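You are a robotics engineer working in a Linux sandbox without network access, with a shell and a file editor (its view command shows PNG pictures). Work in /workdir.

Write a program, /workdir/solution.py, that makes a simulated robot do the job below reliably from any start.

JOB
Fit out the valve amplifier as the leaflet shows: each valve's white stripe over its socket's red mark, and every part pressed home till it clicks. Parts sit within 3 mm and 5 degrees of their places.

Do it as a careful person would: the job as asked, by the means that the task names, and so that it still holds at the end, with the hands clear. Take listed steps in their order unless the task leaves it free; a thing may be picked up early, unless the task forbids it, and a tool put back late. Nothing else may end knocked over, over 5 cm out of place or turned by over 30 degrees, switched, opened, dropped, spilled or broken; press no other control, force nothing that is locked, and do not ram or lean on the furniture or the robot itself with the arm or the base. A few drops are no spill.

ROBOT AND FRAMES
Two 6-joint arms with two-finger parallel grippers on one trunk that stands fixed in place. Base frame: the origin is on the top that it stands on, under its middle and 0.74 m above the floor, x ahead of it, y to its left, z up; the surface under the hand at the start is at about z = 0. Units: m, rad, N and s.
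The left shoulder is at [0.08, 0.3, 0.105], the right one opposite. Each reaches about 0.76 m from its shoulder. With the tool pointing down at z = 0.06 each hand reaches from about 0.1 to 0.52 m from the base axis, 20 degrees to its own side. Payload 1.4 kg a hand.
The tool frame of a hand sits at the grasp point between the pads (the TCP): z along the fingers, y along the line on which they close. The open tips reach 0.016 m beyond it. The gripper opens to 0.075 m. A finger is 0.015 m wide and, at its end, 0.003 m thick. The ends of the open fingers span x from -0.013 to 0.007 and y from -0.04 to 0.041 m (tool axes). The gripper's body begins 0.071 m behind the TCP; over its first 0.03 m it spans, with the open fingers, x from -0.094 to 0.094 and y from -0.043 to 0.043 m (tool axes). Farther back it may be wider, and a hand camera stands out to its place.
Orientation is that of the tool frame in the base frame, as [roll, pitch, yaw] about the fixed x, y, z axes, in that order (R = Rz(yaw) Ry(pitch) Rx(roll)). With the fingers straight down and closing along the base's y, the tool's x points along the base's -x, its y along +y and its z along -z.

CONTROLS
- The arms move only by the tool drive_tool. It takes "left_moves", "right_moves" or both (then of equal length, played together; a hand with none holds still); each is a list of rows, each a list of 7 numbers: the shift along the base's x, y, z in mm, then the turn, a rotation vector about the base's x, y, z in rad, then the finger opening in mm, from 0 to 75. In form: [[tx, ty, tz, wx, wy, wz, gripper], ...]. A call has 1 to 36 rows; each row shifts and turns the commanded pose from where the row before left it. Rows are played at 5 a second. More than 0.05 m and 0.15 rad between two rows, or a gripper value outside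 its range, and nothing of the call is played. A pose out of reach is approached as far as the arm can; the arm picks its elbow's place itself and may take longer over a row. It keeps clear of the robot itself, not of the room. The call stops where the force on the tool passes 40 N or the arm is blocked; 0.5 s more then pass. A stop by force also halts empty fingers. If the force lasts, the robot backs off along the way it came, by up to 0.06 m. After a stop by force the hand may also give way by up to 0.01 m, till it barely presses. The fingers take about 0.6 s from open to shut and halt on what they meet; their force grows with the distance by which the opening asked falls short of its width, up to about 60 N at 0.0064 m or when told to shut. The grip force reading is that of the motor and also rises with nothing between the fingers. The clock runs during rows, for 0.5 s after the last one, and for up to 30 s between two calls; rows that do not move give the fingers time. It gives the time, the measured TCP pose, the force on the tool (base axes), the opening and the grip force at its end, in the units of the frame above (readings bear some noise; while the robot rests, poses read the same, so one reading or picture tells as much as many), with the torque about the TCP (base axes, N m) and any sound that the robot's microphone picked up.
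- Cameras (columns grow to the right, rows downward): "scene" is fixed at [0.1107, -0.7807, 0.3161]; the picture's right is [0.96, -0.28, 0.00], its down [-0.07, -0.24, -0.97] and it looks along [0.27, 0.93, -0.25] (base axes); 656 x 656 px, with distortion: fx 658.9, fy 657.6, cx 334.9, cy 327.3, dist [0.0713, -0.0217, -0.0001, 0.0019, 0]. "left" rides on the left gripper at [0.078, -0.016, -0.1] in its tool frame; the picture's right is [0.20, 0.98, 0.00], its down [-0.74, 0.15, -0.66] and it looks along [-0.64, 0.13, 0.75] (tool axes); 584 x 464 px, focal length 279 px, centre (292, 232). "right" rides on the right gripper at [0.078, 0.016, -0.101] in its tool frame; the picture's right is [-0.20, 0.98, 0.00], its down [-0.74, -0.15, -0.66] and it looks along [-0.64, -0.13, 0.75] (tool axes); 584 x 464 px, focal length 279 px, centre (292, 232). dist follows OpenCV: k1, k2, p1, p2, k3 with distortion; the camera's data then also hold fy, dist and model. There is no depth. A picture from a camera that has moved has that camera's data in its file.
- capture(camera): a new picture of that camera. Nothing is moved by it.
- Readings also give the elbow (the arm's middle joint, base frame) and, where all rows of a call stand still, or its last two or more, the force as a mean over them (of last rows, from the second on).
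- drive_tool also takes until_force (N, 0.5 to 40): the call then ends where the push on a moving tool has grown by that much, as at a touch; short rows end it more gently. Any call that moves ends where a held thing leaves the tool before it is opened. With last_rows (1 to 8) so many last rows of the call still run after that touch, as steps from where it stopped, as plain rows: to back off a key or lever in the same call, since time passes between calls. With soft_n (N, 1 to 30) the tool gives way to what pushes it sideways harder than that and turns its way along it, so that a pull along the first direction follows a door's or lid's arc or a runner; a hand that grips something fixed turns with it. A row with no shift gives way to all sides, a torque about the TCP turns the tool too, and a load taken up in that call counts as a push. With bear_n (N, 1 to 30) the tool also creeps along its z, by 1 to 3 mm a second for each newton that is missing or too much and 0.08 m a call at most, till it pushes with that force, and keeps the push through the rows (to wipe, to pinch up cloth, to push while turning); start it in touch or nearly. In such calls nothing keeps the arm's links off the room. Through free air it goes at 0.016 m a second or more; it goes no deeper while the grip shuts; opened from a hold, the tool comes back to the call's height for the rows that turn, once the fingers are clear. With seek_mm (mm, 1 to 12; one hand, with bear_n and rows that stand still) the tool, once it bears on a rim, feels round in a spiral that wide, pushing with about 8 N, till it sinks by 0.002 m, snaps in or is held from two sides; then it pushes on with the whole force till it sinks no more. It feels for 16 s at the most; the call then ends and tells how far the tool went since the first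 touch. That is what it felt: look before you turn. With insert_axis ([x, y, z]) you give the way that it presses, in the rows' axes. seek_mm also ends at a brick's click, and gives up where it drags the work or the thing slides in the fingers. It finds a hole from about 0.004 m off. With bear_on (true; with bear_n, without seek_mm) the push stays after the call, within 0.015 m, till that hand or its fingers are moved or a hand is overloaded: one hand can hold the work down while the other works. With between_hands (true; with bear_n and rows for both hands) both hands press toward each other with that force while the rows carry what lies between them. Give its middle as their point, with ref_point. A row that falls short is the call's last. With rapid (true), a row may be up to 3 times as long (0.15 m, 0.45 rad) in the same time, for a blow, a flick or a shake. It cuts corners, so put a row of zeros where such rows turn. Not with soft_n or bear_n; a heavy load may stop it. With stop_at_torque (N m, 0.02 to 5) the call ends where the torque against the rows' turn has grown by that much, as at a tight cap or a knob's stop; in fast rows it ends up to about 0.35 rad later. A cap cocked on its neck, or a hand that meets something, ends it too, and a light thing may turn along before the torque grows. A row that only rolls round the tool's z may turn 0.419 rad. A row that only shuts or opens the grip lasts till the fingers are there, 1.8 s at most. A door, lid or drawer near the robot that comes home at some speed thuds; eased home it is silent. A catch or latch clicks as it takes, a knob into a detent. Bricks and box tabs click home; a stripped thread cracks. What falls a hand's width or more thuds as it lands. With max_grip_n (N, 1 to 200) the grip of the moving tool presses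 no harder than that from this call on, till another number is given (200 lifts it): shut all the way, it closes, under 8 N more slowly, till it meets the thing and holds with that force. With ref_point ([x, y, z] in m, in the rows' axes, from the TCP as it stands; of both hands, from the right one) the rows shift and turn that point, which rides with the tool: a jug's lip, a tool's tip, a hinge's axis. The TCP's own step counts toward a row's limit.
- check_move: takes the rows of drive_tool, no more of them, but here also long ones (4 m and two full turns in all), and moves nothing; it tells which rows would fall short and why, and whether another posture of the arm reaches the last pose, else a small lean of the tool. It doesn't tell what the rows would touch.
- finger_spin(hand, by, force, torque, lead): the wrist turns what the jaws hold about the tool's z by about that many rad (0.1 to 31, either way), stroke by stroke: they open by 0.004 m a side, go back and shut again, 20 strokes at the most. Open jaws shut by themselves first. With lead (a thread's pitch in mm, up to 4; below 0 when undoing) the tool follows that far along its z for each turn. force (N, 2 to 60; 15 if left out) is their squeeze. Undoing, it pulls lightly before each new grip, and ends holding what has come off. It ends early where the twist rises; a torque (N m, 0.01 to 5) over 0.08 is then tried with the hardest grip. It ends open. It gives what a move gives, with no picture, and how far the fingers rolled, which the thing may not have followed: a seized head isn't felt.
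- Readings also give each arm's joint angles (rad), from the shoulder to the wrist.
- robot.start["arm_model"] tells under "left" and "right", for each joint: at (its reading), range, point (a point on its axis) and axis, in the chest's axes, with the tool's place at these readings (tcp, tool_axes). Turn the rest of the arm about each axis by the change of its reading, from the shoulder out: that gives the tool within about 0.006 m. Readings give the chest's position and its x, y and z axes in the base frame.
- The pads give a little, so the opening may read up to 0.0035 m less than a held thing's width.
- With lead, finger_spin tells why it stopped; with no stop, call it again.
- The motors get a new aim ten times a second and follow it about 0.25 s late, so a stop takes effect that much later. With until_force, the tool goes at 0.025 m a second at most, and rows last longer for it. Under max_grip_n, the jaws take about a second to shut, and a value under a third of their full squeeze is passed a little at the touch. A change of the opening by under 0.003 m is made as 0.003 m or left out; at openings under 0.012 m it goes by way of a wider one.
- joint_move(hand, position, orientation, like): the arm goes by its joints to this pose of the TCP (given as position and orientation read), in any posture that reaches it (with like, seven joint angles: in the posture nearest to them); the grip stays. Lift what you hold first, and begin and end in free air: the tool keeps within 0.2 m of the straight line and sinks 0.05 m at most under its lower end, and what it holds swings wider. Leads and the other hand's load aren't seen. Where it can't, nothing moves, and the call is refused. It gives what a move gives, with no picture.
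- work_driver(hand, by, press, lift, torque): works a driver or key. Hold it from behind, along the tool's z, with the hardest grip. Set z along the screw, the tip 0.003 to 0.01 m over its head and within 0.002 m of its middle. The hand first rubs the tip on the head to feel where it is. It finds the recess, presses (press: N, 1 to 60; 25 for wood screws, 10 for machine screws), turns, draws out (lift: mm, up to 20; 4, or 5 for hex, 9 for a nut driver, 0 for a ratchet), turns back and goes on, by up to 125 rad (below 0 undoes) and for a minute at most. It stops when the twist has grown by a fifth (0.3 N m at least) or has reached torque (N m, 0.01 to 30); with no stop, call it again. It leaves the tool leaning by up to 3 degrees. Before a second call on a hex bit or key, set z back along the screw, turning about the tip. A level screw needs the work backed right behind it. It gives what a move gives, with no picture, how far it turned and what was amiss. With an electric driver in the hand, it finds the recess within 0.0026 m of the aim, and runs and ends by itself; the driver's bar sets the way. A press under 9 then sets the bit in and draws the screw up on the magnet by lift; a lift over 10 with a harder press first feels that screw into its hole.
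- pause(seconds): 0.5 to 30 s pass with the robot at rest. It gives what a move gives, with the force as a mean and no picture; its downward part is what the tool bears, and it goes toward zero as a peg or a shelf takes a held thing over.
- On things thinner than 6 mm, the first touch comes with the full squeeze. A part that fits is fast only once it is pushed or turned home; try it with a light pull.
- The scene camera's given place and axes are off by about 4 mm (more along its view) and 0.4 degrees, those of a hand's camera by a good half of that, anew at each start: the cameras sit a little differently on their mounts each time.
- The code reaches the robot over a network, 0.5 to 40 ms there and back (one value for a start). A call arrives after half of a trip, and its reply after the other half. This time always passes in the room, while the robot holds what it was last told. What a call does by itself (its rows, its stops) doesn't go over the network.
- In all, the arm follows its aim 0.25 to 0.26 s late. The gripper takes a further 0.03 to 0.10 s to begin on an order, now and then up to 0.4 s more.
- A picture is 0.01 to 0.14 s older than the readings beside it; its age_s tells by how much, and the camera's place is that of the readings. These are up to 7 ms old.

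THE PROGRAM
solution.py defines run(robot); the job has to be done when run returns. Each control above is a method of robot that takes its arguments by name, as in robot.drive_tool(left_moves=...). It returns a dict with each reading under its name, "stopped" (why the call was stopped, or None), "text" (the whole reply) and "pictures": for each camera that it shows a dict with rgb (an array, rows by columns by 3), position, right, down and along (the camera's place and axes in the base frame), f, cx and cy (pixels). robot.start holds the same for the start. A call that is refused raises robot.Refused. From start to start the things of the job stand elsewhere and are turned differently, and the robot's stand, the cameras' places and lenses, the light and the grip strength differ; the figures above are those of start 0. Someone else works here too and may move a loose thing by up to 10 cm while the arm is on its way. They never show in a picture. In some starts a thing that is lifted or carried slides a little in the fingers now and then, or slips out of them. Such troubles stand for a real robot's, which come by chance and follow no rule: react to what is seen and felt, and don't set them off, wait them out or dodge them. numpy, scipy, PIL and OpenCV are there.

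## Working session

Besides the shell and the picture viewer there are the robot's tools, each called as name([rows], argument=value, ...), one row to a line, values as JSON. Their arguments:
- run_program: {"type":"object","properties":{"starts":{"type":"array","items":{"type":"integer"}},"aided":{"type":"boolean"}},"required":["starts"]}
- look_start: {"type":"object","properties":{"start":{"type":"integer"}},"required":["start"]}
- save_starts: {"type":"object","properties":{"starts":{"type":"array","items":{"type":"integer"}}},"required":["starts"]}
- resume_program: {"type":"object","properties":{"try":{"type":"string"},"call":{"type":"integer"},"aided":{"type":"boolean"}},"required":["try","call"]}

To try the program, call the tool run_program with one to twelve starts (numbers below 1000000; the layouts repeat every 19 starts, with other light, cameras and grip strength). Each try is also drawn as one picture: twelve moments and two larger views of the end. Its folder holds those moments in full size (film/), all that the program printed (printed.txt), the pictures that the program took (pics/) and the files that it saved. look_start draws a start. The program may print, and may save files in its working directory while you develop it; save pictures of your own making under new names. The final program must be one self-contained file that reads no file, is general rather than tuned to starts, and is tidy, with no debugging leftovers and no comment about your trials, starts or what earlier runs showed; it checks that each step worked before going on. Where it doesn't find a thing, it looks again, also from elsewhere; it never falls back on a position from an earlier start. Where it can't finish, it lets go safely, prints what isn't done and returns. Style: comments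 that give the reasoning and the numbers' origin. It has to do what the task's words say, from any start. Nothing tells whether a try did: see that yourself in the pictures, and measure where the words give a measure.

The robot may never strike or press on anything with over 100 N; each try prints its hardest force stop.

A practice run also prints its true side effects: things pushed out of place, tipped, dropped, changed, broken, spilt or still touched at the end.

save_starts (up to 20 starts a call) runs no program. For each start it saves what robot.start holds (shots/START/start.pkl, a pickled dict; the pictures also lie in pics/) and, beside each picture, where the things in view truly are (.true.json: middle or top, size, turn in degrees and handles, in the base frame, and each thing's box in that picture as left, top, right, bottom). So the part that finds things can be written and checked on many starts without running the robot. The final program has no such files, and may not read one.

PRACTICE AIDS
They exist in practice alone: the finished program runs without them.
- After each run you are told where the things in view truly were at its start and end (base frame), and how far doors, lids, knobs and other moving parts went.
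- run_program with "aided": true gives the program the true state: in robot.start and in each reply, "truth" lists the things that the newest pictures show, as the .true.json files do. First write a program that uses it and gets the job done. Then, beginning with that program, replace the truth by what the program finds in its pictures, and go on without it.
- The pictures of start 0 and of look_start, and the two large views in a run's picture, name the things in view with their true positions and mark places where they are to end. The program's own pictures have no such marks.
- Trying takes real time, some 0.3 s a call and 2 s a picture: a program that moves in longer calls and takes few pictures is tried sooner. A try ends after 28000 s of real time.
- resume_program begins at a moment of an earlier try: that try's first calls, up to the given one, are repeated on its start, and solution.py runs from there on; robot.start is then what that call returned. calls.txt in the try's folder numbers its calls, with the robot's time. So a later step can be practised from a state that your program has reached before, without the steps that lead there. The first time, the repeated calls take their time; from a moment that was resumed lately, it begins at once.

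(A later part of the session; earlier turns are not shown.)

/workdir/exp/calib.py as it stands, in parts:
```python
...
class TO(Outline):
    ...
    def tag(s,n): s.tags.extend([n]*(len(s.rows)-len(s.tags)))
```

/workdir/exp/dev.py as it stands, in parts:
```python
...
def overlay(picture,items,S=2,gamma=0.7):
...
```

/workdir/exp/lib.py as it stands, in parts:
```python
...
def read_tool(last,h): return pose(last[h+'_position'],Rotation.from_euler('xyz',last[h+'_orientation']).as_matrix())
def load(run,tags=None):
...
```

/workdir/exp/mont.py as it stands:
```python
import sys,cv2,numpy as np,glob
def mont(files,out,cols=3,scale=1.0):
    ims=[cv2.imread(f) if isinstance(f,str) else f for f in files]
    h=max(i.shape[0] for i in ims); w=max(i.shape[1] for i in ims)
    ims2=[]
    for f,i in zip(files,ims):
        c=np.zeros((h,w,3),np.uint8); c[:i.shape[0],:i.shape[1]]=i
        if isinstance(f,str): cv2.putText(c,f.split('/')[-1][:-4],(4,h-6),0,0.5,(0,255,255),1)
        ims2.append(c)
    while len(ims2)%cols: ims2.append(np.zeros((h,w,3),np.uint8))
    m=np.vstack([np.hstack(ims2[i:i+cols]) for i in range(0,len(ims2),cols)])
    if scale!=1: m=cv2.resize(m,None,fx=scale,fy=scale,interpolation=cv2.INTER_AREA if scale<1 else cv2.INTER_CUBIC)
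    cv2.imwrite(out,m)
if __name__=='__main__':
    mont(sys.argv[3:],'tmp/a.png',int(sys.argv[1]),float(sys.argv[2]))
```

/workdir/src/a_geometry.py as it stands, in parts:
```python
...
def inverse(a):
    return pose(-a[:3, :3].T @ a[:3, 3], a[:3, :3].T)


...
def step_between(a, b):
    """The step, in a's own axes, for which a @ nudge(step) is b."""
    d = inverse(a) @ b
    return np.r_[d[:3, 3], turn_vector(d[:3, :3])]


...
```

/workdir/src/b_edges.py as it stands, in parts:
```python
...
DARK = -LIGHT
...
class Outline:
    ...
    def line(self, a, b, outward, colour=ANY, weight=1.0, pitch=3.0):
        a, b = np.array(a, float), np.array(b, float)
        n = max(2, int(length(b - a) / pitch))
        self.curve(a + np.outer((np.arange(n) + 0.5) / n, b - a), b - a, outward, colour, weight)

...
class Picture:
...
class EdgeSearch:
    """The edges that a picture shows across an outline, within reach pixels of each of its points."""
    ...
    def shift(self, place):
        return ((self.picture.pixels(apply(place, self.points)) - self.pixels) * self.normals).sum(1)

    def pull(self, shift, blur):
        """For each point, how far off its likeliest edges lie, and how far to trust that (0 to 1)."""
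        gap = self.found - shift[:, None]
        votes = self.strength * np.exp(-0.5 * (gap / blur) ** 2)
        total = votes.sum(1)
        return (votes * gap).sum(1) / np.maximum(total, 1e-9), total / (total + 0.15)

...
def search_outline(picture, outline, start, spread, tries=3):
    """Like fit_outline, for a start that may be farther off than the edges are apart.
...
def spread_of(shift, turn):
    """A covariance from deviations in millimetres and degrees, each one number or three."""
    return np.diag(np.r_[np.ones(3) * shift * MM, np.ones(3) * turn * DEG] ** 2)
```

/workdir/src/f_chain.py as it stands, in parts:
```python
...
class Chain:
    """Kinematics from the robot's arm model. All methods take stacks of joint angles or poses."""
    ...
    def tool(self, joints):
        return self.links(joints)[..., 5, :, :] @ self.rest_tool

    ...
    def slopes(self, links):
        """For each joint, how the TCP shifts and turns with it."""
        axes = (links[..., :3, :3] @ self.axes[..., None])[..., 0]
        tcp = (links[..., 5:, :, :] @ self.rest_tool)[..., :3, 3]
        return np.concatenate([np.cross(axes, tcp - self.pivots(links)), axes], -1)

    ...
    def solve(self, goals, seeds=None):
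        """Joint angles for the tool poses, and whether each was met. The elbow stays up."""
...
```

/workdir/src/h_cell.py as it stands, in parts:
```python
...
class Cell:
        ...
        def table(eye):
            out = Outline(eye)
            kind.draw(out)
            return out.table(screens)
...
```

```bash
cd /workdir; cat > exp/t4.py <<'EOF'
from lib import *
np.set_printoptions(precision=1,suppress=True,linewidth=200)
ims=[]
for f in sorted(glob.glob('runs/010*/fric.pkl')):
    D=pickle.load(open(f,'rb'))
    for h,rec in D.items():
        C=np.array([r[1] for r in rec]); Q=np.array([r[2] for r in rec]); tags=np.array([r[0] for r in rec])
        print(f,h,[r[-1] for r in rec if r[-1]])
        E=(C-Q)*1e3; dQ=np.diff(Q,axis=0,prepend=Q[:1])*1e3
        row=[]
        for j in range(6):
            im=np.full((260,260,3),255,np.uint8); cv2.line(im,(130,0),(130,260),(200,200,200)); cv2.line(im,(0,130),(260,130),(200,200,200))
            for e,d,t in zip(E[:,j],dQ[:,j],tags):
                cv2.circle(im,(int(130+np.clip(d,-60,60)*2),int(130-e*4)),2,{'small':(0,0,0),'wait':(0,160,0),'dither':(0,0,255),'mid':(255,0,0),'big':(255,0,255)}[t],-1)
            ims.append(im)
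            s=tags=='small'; up=s&(dQ[:,j]>1.5); dn=s&(dQ[:,j]<-1.5)
            row.append('%.1f±%.1f/%.1f±%.1f d%.1f±%.1f'%(E[up,j].mean(),E[up,j].std(),E[dn,j].mean(),E[dn,j].std(),E[tags=='dither',j].mean(),E[tags=='dither',j].std()))
        print('  ',' | '.join(row))
mont(ims,'tmp/a.png',6)
EOF
python3 exp/t4.py
```

```text
runs/010_start0/fric.pkl left []
   2.1±3.6/-0.7±2.9 d0.2±2.5 | 0.4±3.1/-5.0±3.0 d-0.1±2.3 | 2.0±4.5/-1.6±7.0 d-3.9±4.3 | 1.8±4.7/-4.7±5.0 d0.6±3.3 | 2.9±2.4/-3.9±3.7 d-1.0±3.1 | 4.8±3.2/-1.8±3.3 d1.5±2.4
runs/010_start0/fric.pkl right []
   1.7±1.9/-3.6±3.2 d0.7±2.2 | -0.0±3.1/-3.5±3.3 d-1.0±2.1 | 1.9±5.7/-1.1±4.2 d-0.7±4.9 | 3.4±4.3/-1.4±4.8 d2.1±2.9 | 0.5±2.4/-5.7±3.1 d-1.6±2.3 | 1.2±2.7/-4.1±1.9 d0.7±2.4
runs/010_start9/fric.pkl left []
   2.9±3.3/-0.8±2.7 d1.9±1.6 | 3.1±2.9/-3.1±3.0 d-1.3±1.8 | -0.5±3.8/-5.2±2.8 d-1.9±3.0 | 3.8±3.3/-1.5±2.7 d2.2±2.9 | 4.7±2.6/-3.7±3.3 d-0.0±2.4 | 4.7±2.6/-1.0±3.0 d3.5±2.4
runs/010_start9/fric.pkl right []
   0.3±2.6/-3.1±2.4 d-2.5±1.8 | 0.2±4.0/-3.3±3.7 d-1.0±2.5 | 2.8±5.3/0.1±3.8 d-1.7±3.9 | 2.2±3.6/-2.8±4.1 d3.3±2.8 | 0.4±3.1/-4.4±2.9 d-3.0±2.2 | 2.5±2.3/-4.0±3.0 d-0.9±1.8
```

View /workdir/tmp/a.png

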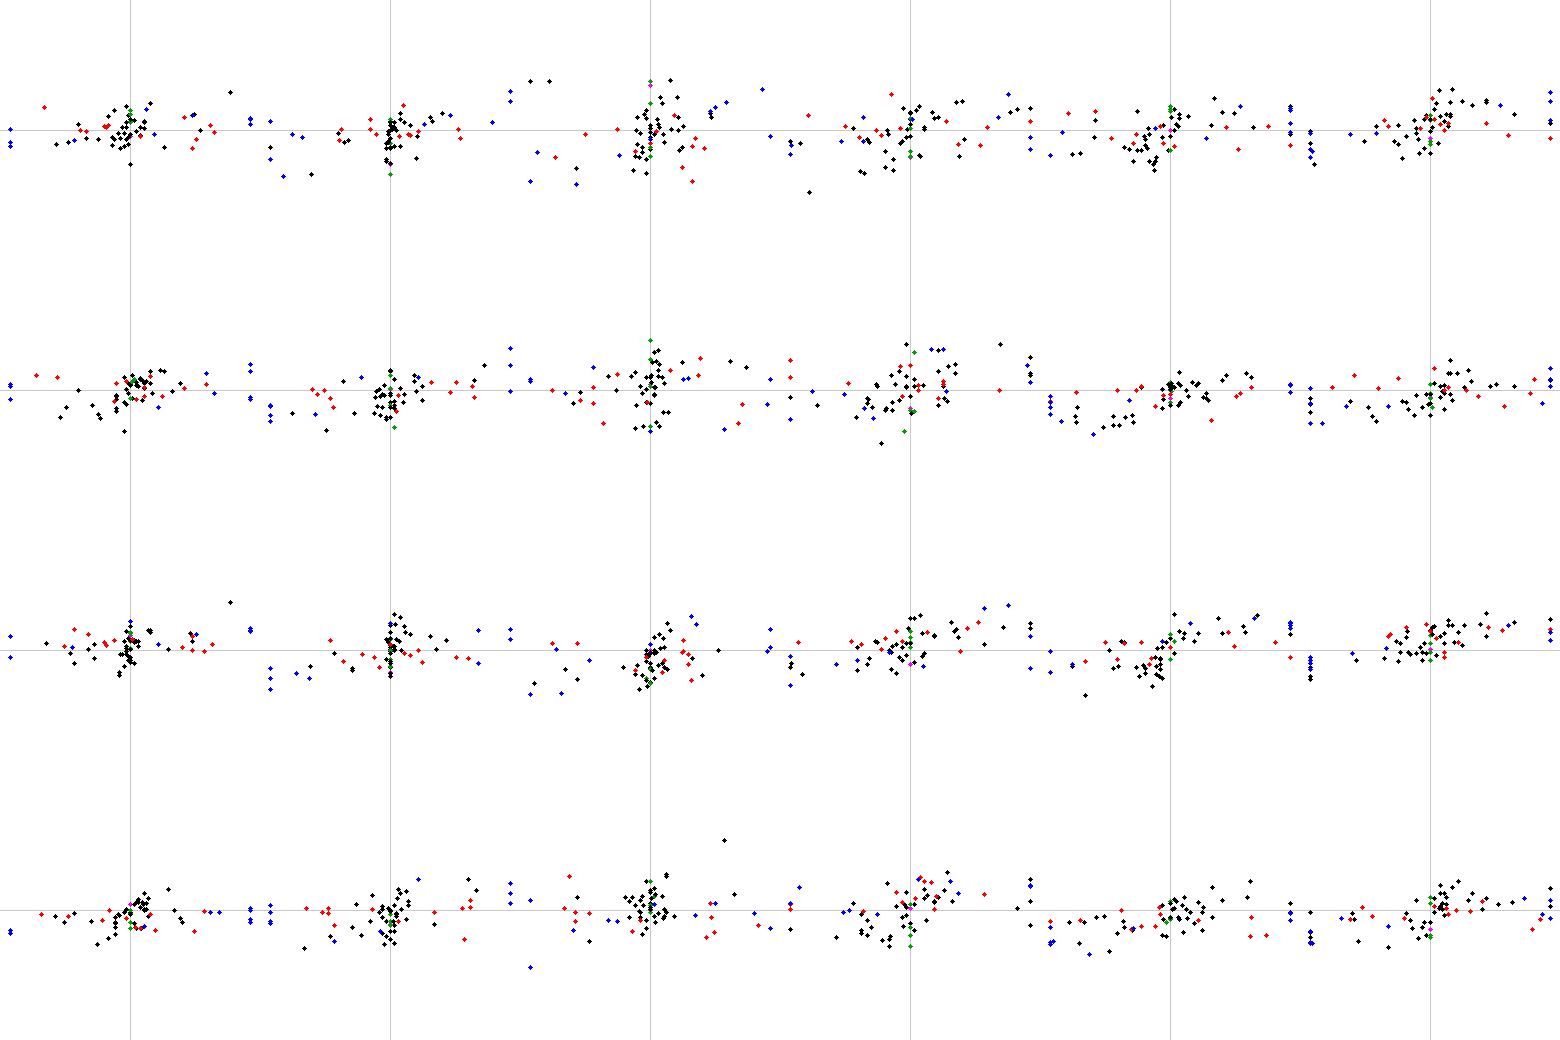

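```bash
cd /workdir; cat > exp/t4.py <<'EOF'
from lib import *
np.set_printoptions(precision=1,suppress=True,linewidth=200)
ims=[]
f='runs/010_start9/fric.pkl'
D=pickle.load(open(f,'rb')); st=pickle.load(open('shots/9/start.pkl','rb'))
rec=D['left']; ch=Chain(st,'left')
C=np.array([r[1] for r in rec]); Q=np.array([r[2] for r in rec]); tags=np.array([r[0] for r in rec])
for j in range(6):
    im=np.full((300,900,3),255,np.uint8)
    for A,col in ((C,(255,0,0)),(Q,(0,0,255))):
        y=150-(A[:46,j]-C[:46,j].mean())*(2200 if j<3 else 1300)
        cv2.polylines(im,[np.c_[np.arange(46)*19+10,y].astype(np.int32)],False,col,1,cv2.LINE_AA)
    ims.append(im)
mont(ims,'tmp/a.png',2)
for f in sorted(glob.glob('runs/010*/fric.pkl')):
  for h,rec in pickle.load(open(f,'rb')).items():
    ch=Chain(st,h); C=np.array([r[1] for r in rec]); tags=np.array([r[0] for r in rec]); P=np.array([r[3][:3,3] for r in rec])
    E=(P-ch.tool(C)[:,:3,3])*1e3
    print(h,*[(t,E[tags==t].mean(0),E[tags==t].std(0)) for t in ('small','dither','mid')])
EOF
python3 exp/t4.py
```

```text
left ('small', array([ 0. ,  0.1, -0.4]), array([1. , 1. , 1.5])) ('dither', array([-0.2,  0.1, -1.2]), array([0.3, 0.7, 0.7])) ('mid', array([-0.2, -0.1, -0.4]), array([1.2, 1. , 1.9]))
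right ('small', array([ 0.6, -0.1,  0. ]), array([0.7, 1.2, 1.3])) ('dither', array([ 0.7, -0.5, -0.4]), array([0.6, 0.7, 0.9])) ('mid', array([ 0.2, -0.8, -0.2]), array([1.2, 1. , 1.8]))
left ('small', array([-0.1,  0.3, -0.6]), array([1. , 0.8, 1.5])) ('dither', array([ 0.4,  0.7, -0.9]), array([0.4, 0.4, 0.5])) ('mid', array([ 0.2,  0.4, -0.5]), array([0.9, 0.8, 1.6]))
right ('small', array([ 0.3,  0.2, -0.1]), array([0.9, 1. , 1.5])) ('dither', array([ 0.7,  0.5, -0.6]), array([0.6, 0.7, 0.6])) ('mid', array([ 0.8,  0.1, -0.5]), array([1. , 0.8, 2. ]))
```

View /workdir/tmp/a.png

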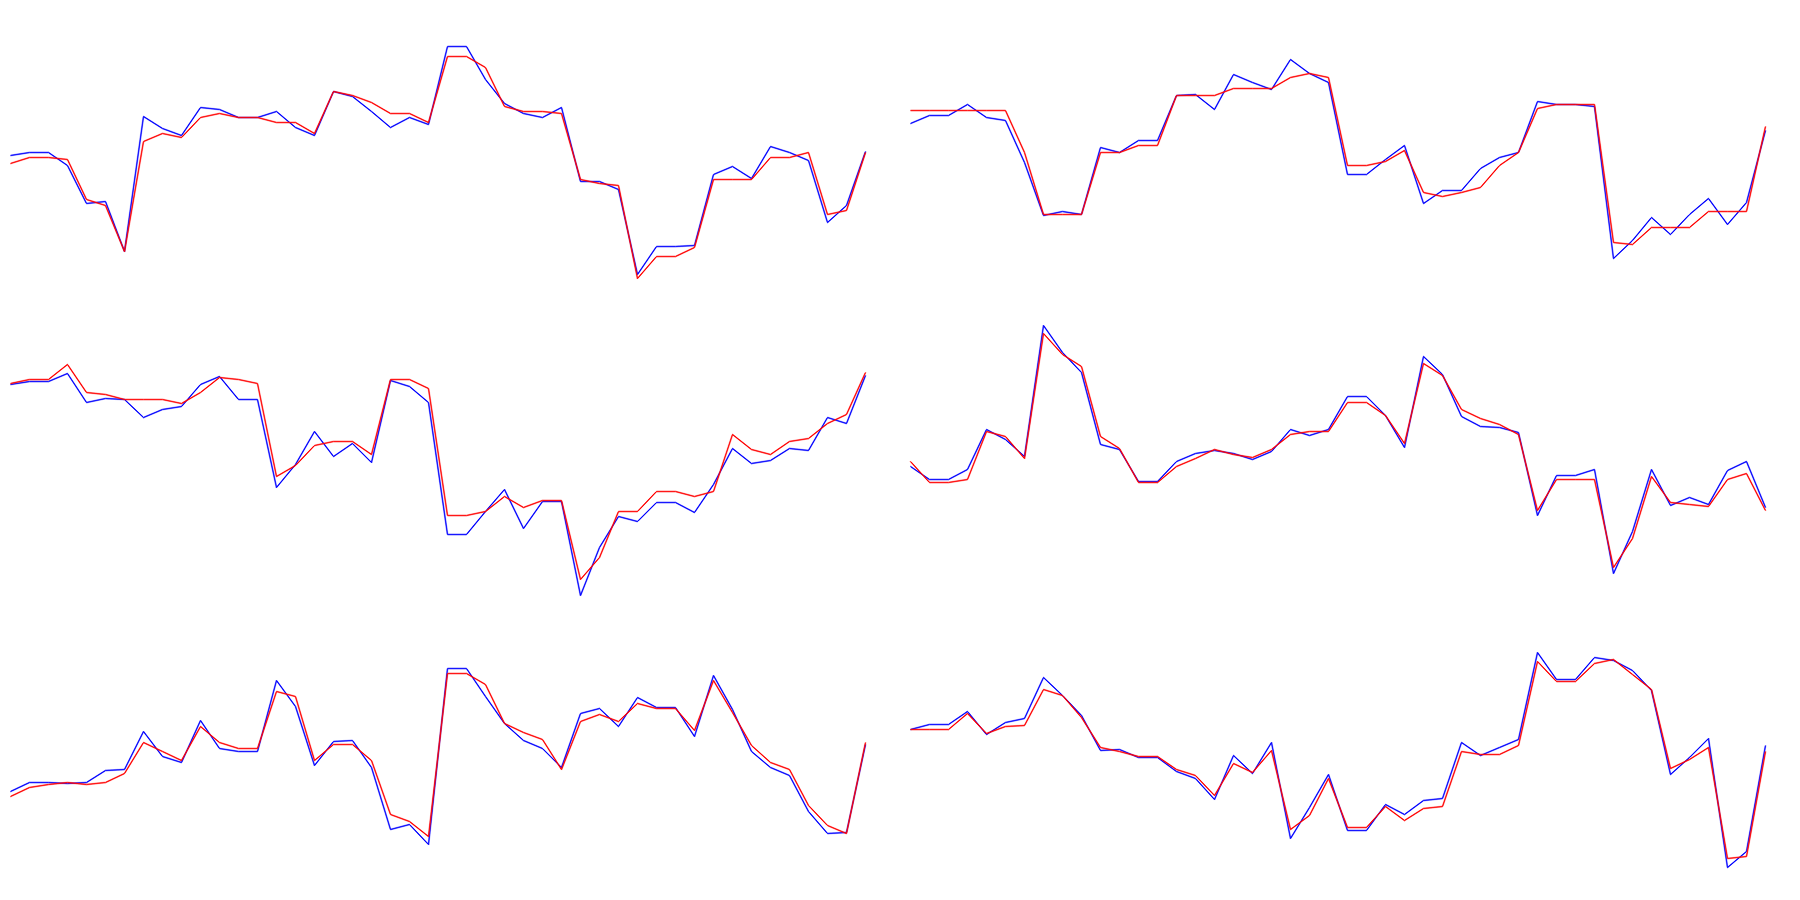

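```bash
cd /workdir; cat > exp/cal_finger.py <<'EOF'
from calib import *
# silhouette polylines of one finger, y measured outward from the inner face
G=dict(ox0=7.,oy0=3.,oy1=5.,oy2=7.,oy3=12.,oy4=16.,ix0=-5.,ix1=-13.,ix2=-21.,ix3=-39.,ix4=-50.,tip=16.)
def fingers(g,eye,i,w=37.5):
    globals().update(g); o=TO(eye)
    for s in (-1,1):
        Z=(14,8,0,-20,-30)
        O=[(7.5,s*(w+y),z) for y,z in zip((oy0,oy1,oy2,oy3,oy4),Z)]; I=[(x,s*w,z) for x,z in zip((ix0,ix1,ix2,ix3,ix4),Z)]
        for k in range(4):
            o.line(O[k],O[k+1],[0,s,0],DARK,pitch=1.5); o.tag('o%d'%k)
            o.line(I[k],I[k+1],[-1,0,0],DARK,pitch=1.5); o.tag('i%d'%k)
    return o,[]
pics=[];places=[]
for n in range(19):
    st=pickle.load(open(f'shots/{n}/start.pkl','rb'))
    for h in ('left','right'):
        p=Picture(st['pictures'][h]); pics.append(p); places.append(inverse(p.read)@read_tool(st,h))
if __name__=='__main__':
    ims=[]
    for i in (0,1,8,9,20,21):
        o,s=fingers(G,inverse(places[i])[:3,3],0); ims.append(overlay(pics[i],[(o.table(),places[i])],S=2,crop=(130,150,450,330),gamma=0.5))
    mont(ims,'tmp/a.png',3)
EOF
python3 exp/cal_finger.py
```

```text
(no output)
```

View /workdir/tmp/a.png

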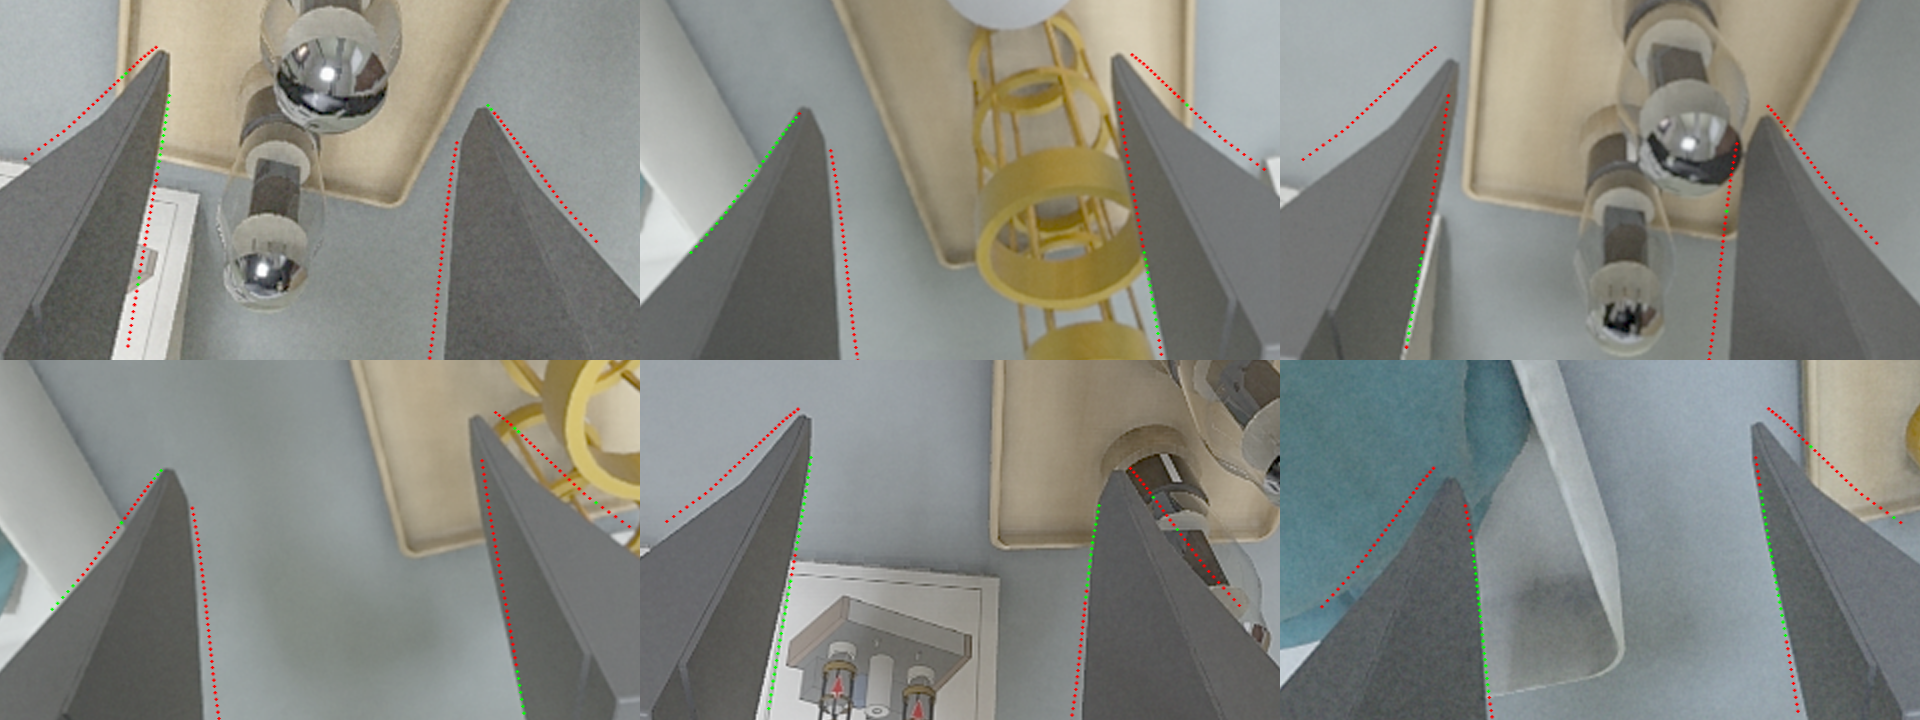

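```bash
cd /workdir; cat > exp/cal_finger.py <<'EOF'
from calib import *
G=dict(ox=6.,oy0=2.,oy1=3.,oy2=5.,oy3=9.,oy4=15.,ix0=-6.,ix1=-13.,ix2=-21.,ix3=-30.,ix4=-45.,tip=15.,iy=0.)
ZS=(13,7,0,-12,-28)
def fingers(g,eye,i,w=37.5):
    globals().update(g); o=TO(eye)
    for s in (-1,1):
        O=[(ox,s*(w+y),z) for y,z in zip((oy0,oy1,oy2,oy3,oy4),ZS)]; I=[(x,s*(w+iy),z) for x,z in zip((ix0,ix1,ix2,ix3,ix4),ZS)]
        for k in range(4):
            o.line(O[k],O[k+1],[0,s,0],DARK,pitch=1.5); o.tag('o%d'%k)
            o.line(I[k],I[k+1],[-1,0,0],DARK,pitch=1.5); o.tag('i%d'%k)
        o.line([-4,s*w,tip],[5,s*w,tip],[0,0,1],DARK,pitch=1.); o.tag('tip')
    return o,[]
pics=[];nom=[]
for n in range(19):
    st=pickle.load(open(f'shots/{n}/start.pkl','rb'))
    for h in ('left','right'):
        p=Picture(st['pictures'][h]); pics.append(p); nom.append(inverse(p.read)@read_tool(st,h))
def prior(pl):
    c=inverse(pl); Ad=np.eye(6); Ad[:3,3:]=np.cross(np.eye(3),c[:3,3]); return Ad@spread_of(2.5,0.3)@Ad.T
free=[k for k in G]
for it in range(7):
    ol=lambda eye: fingers(G,eye,0)[0].table()
    fits=[search_outline(p,ol,pl,prior(pl)) for p,pl in zip(pics,nom)]
    n=len(free); H=np.eye(n)*0.2; b=np.zeros(n)
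    for p,f,pl in zip(pics,fits,nom):
        eye=inverse(f.place)[:3,3]; rows=ol(eye); blur=[3,2.5,2,1.5,1,0.8,0.6][it]
        s=EdgeSearch(p,rows,f.place,2.5*blur+1); gap,tr=s.pull(s.shift(f.place),blur); Sl=s.slopes(f.place)
        J=np.zeros((len(gap),n))
        for j,k in enumerate(free):
            g=dict(G); g[k]+=1e-4; r2=fingers(g,eye,0)[0].table()
            if len(r2)==len(rows): J[:,j]=((r2[:,:3]-rows[:,:3])*Sl[:,:3]).sum(1)/1e-4
        W=np.linalg.inv(prior(pl)); A=Sl.T@(tr[:,None]*Sl)+W; B=Sl.T@(tr[:,None]*J); c=Sl.T@(tr*gap)+W@step_between(f.place,pl)
        H+=J.T@(tr[:,None]*J)-B.T@np.linalg.solve(A,B); b+=J.T@(tr*gap)-B.T@np.linalg.solve(A,c)
    for k,d in zip(free,np.linalg.solve(H,b)): G[k]+=d
print({k:round(float(v),2) for k,v in G.items()})
d=np.array([np.r_[inverse(f.place)[:3,3]-inverse(pl)[:3,3],step_between(pl,f.place)[3:]]*[1e3,1e3,1e3,57,57,57] for f,pl in zip(fits,nom)])
print(np.round([f.share for f in fits],2)); print(d[::2].mean(0),d[1::2].mean(0),d.std(0)); print(d[[0,1,10,11,14,18,19,22,23],:3])
ims=[overlay(pics[i],[(ol(inverse(fits[i].place)[:3,3]),fits[i].place)],S=2,crop=(130,150,450,330),gamma=0.5) for i in np.argsort([f.share for f in fits])[[0,1,2,10,20,30]]]
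mont(ims,'tmp/a.png',3,0.8)
EOF
python3 exp/cal_finger.py
```

```text
{'ox': 7.13, 'oy0': 2.25, 'oy1': 3.32, 'oy2': 4.56, 'oy3': 6.65, 'oy4': 13.21, 'ix0': -9.05, 'ix1': -14.56, 'ix2': -20.08, 'ix3': -27.93, 'ix4': -38.68, 'tip': 16.49, 'iy': 0.22}
[0.99 0.92 0.84 0.99 0.97 0.82 0.82 0.88 0.93 0.93 0.92 0.87 0.86 0.9  0.76 0.93 0.96 0.88 0.95 0.91 0.82 0.87 0.99 0.98 0.77 0.83 0.83 0.86 0.96 0.87 0.89 0.85 0.99 0.93 0.95 0.88 0.91 0.98]
[-0.002 -0.018  1.286 -0.208 -0.056  0.222] [-0.002  0.022  0.105  0.238 -0.051 -0.157] [2.188 1.146 2.045 0.25  0.075 0.212]
[[-1.86   0.037  4.134]
 [-1.394  1.203  0.487]
 [ 0.693  1.042 -0.243]
 [ 0.727 -1.063  2.108]
 [ 2.119 -1.07   0.392]
 [ 0.258 -1.079  2.11 ]
 [ 3.691 -1.344 -2.294]
 [-1.503 -1.     0.759]
 [-0.792 -0.236  1.873]]
```

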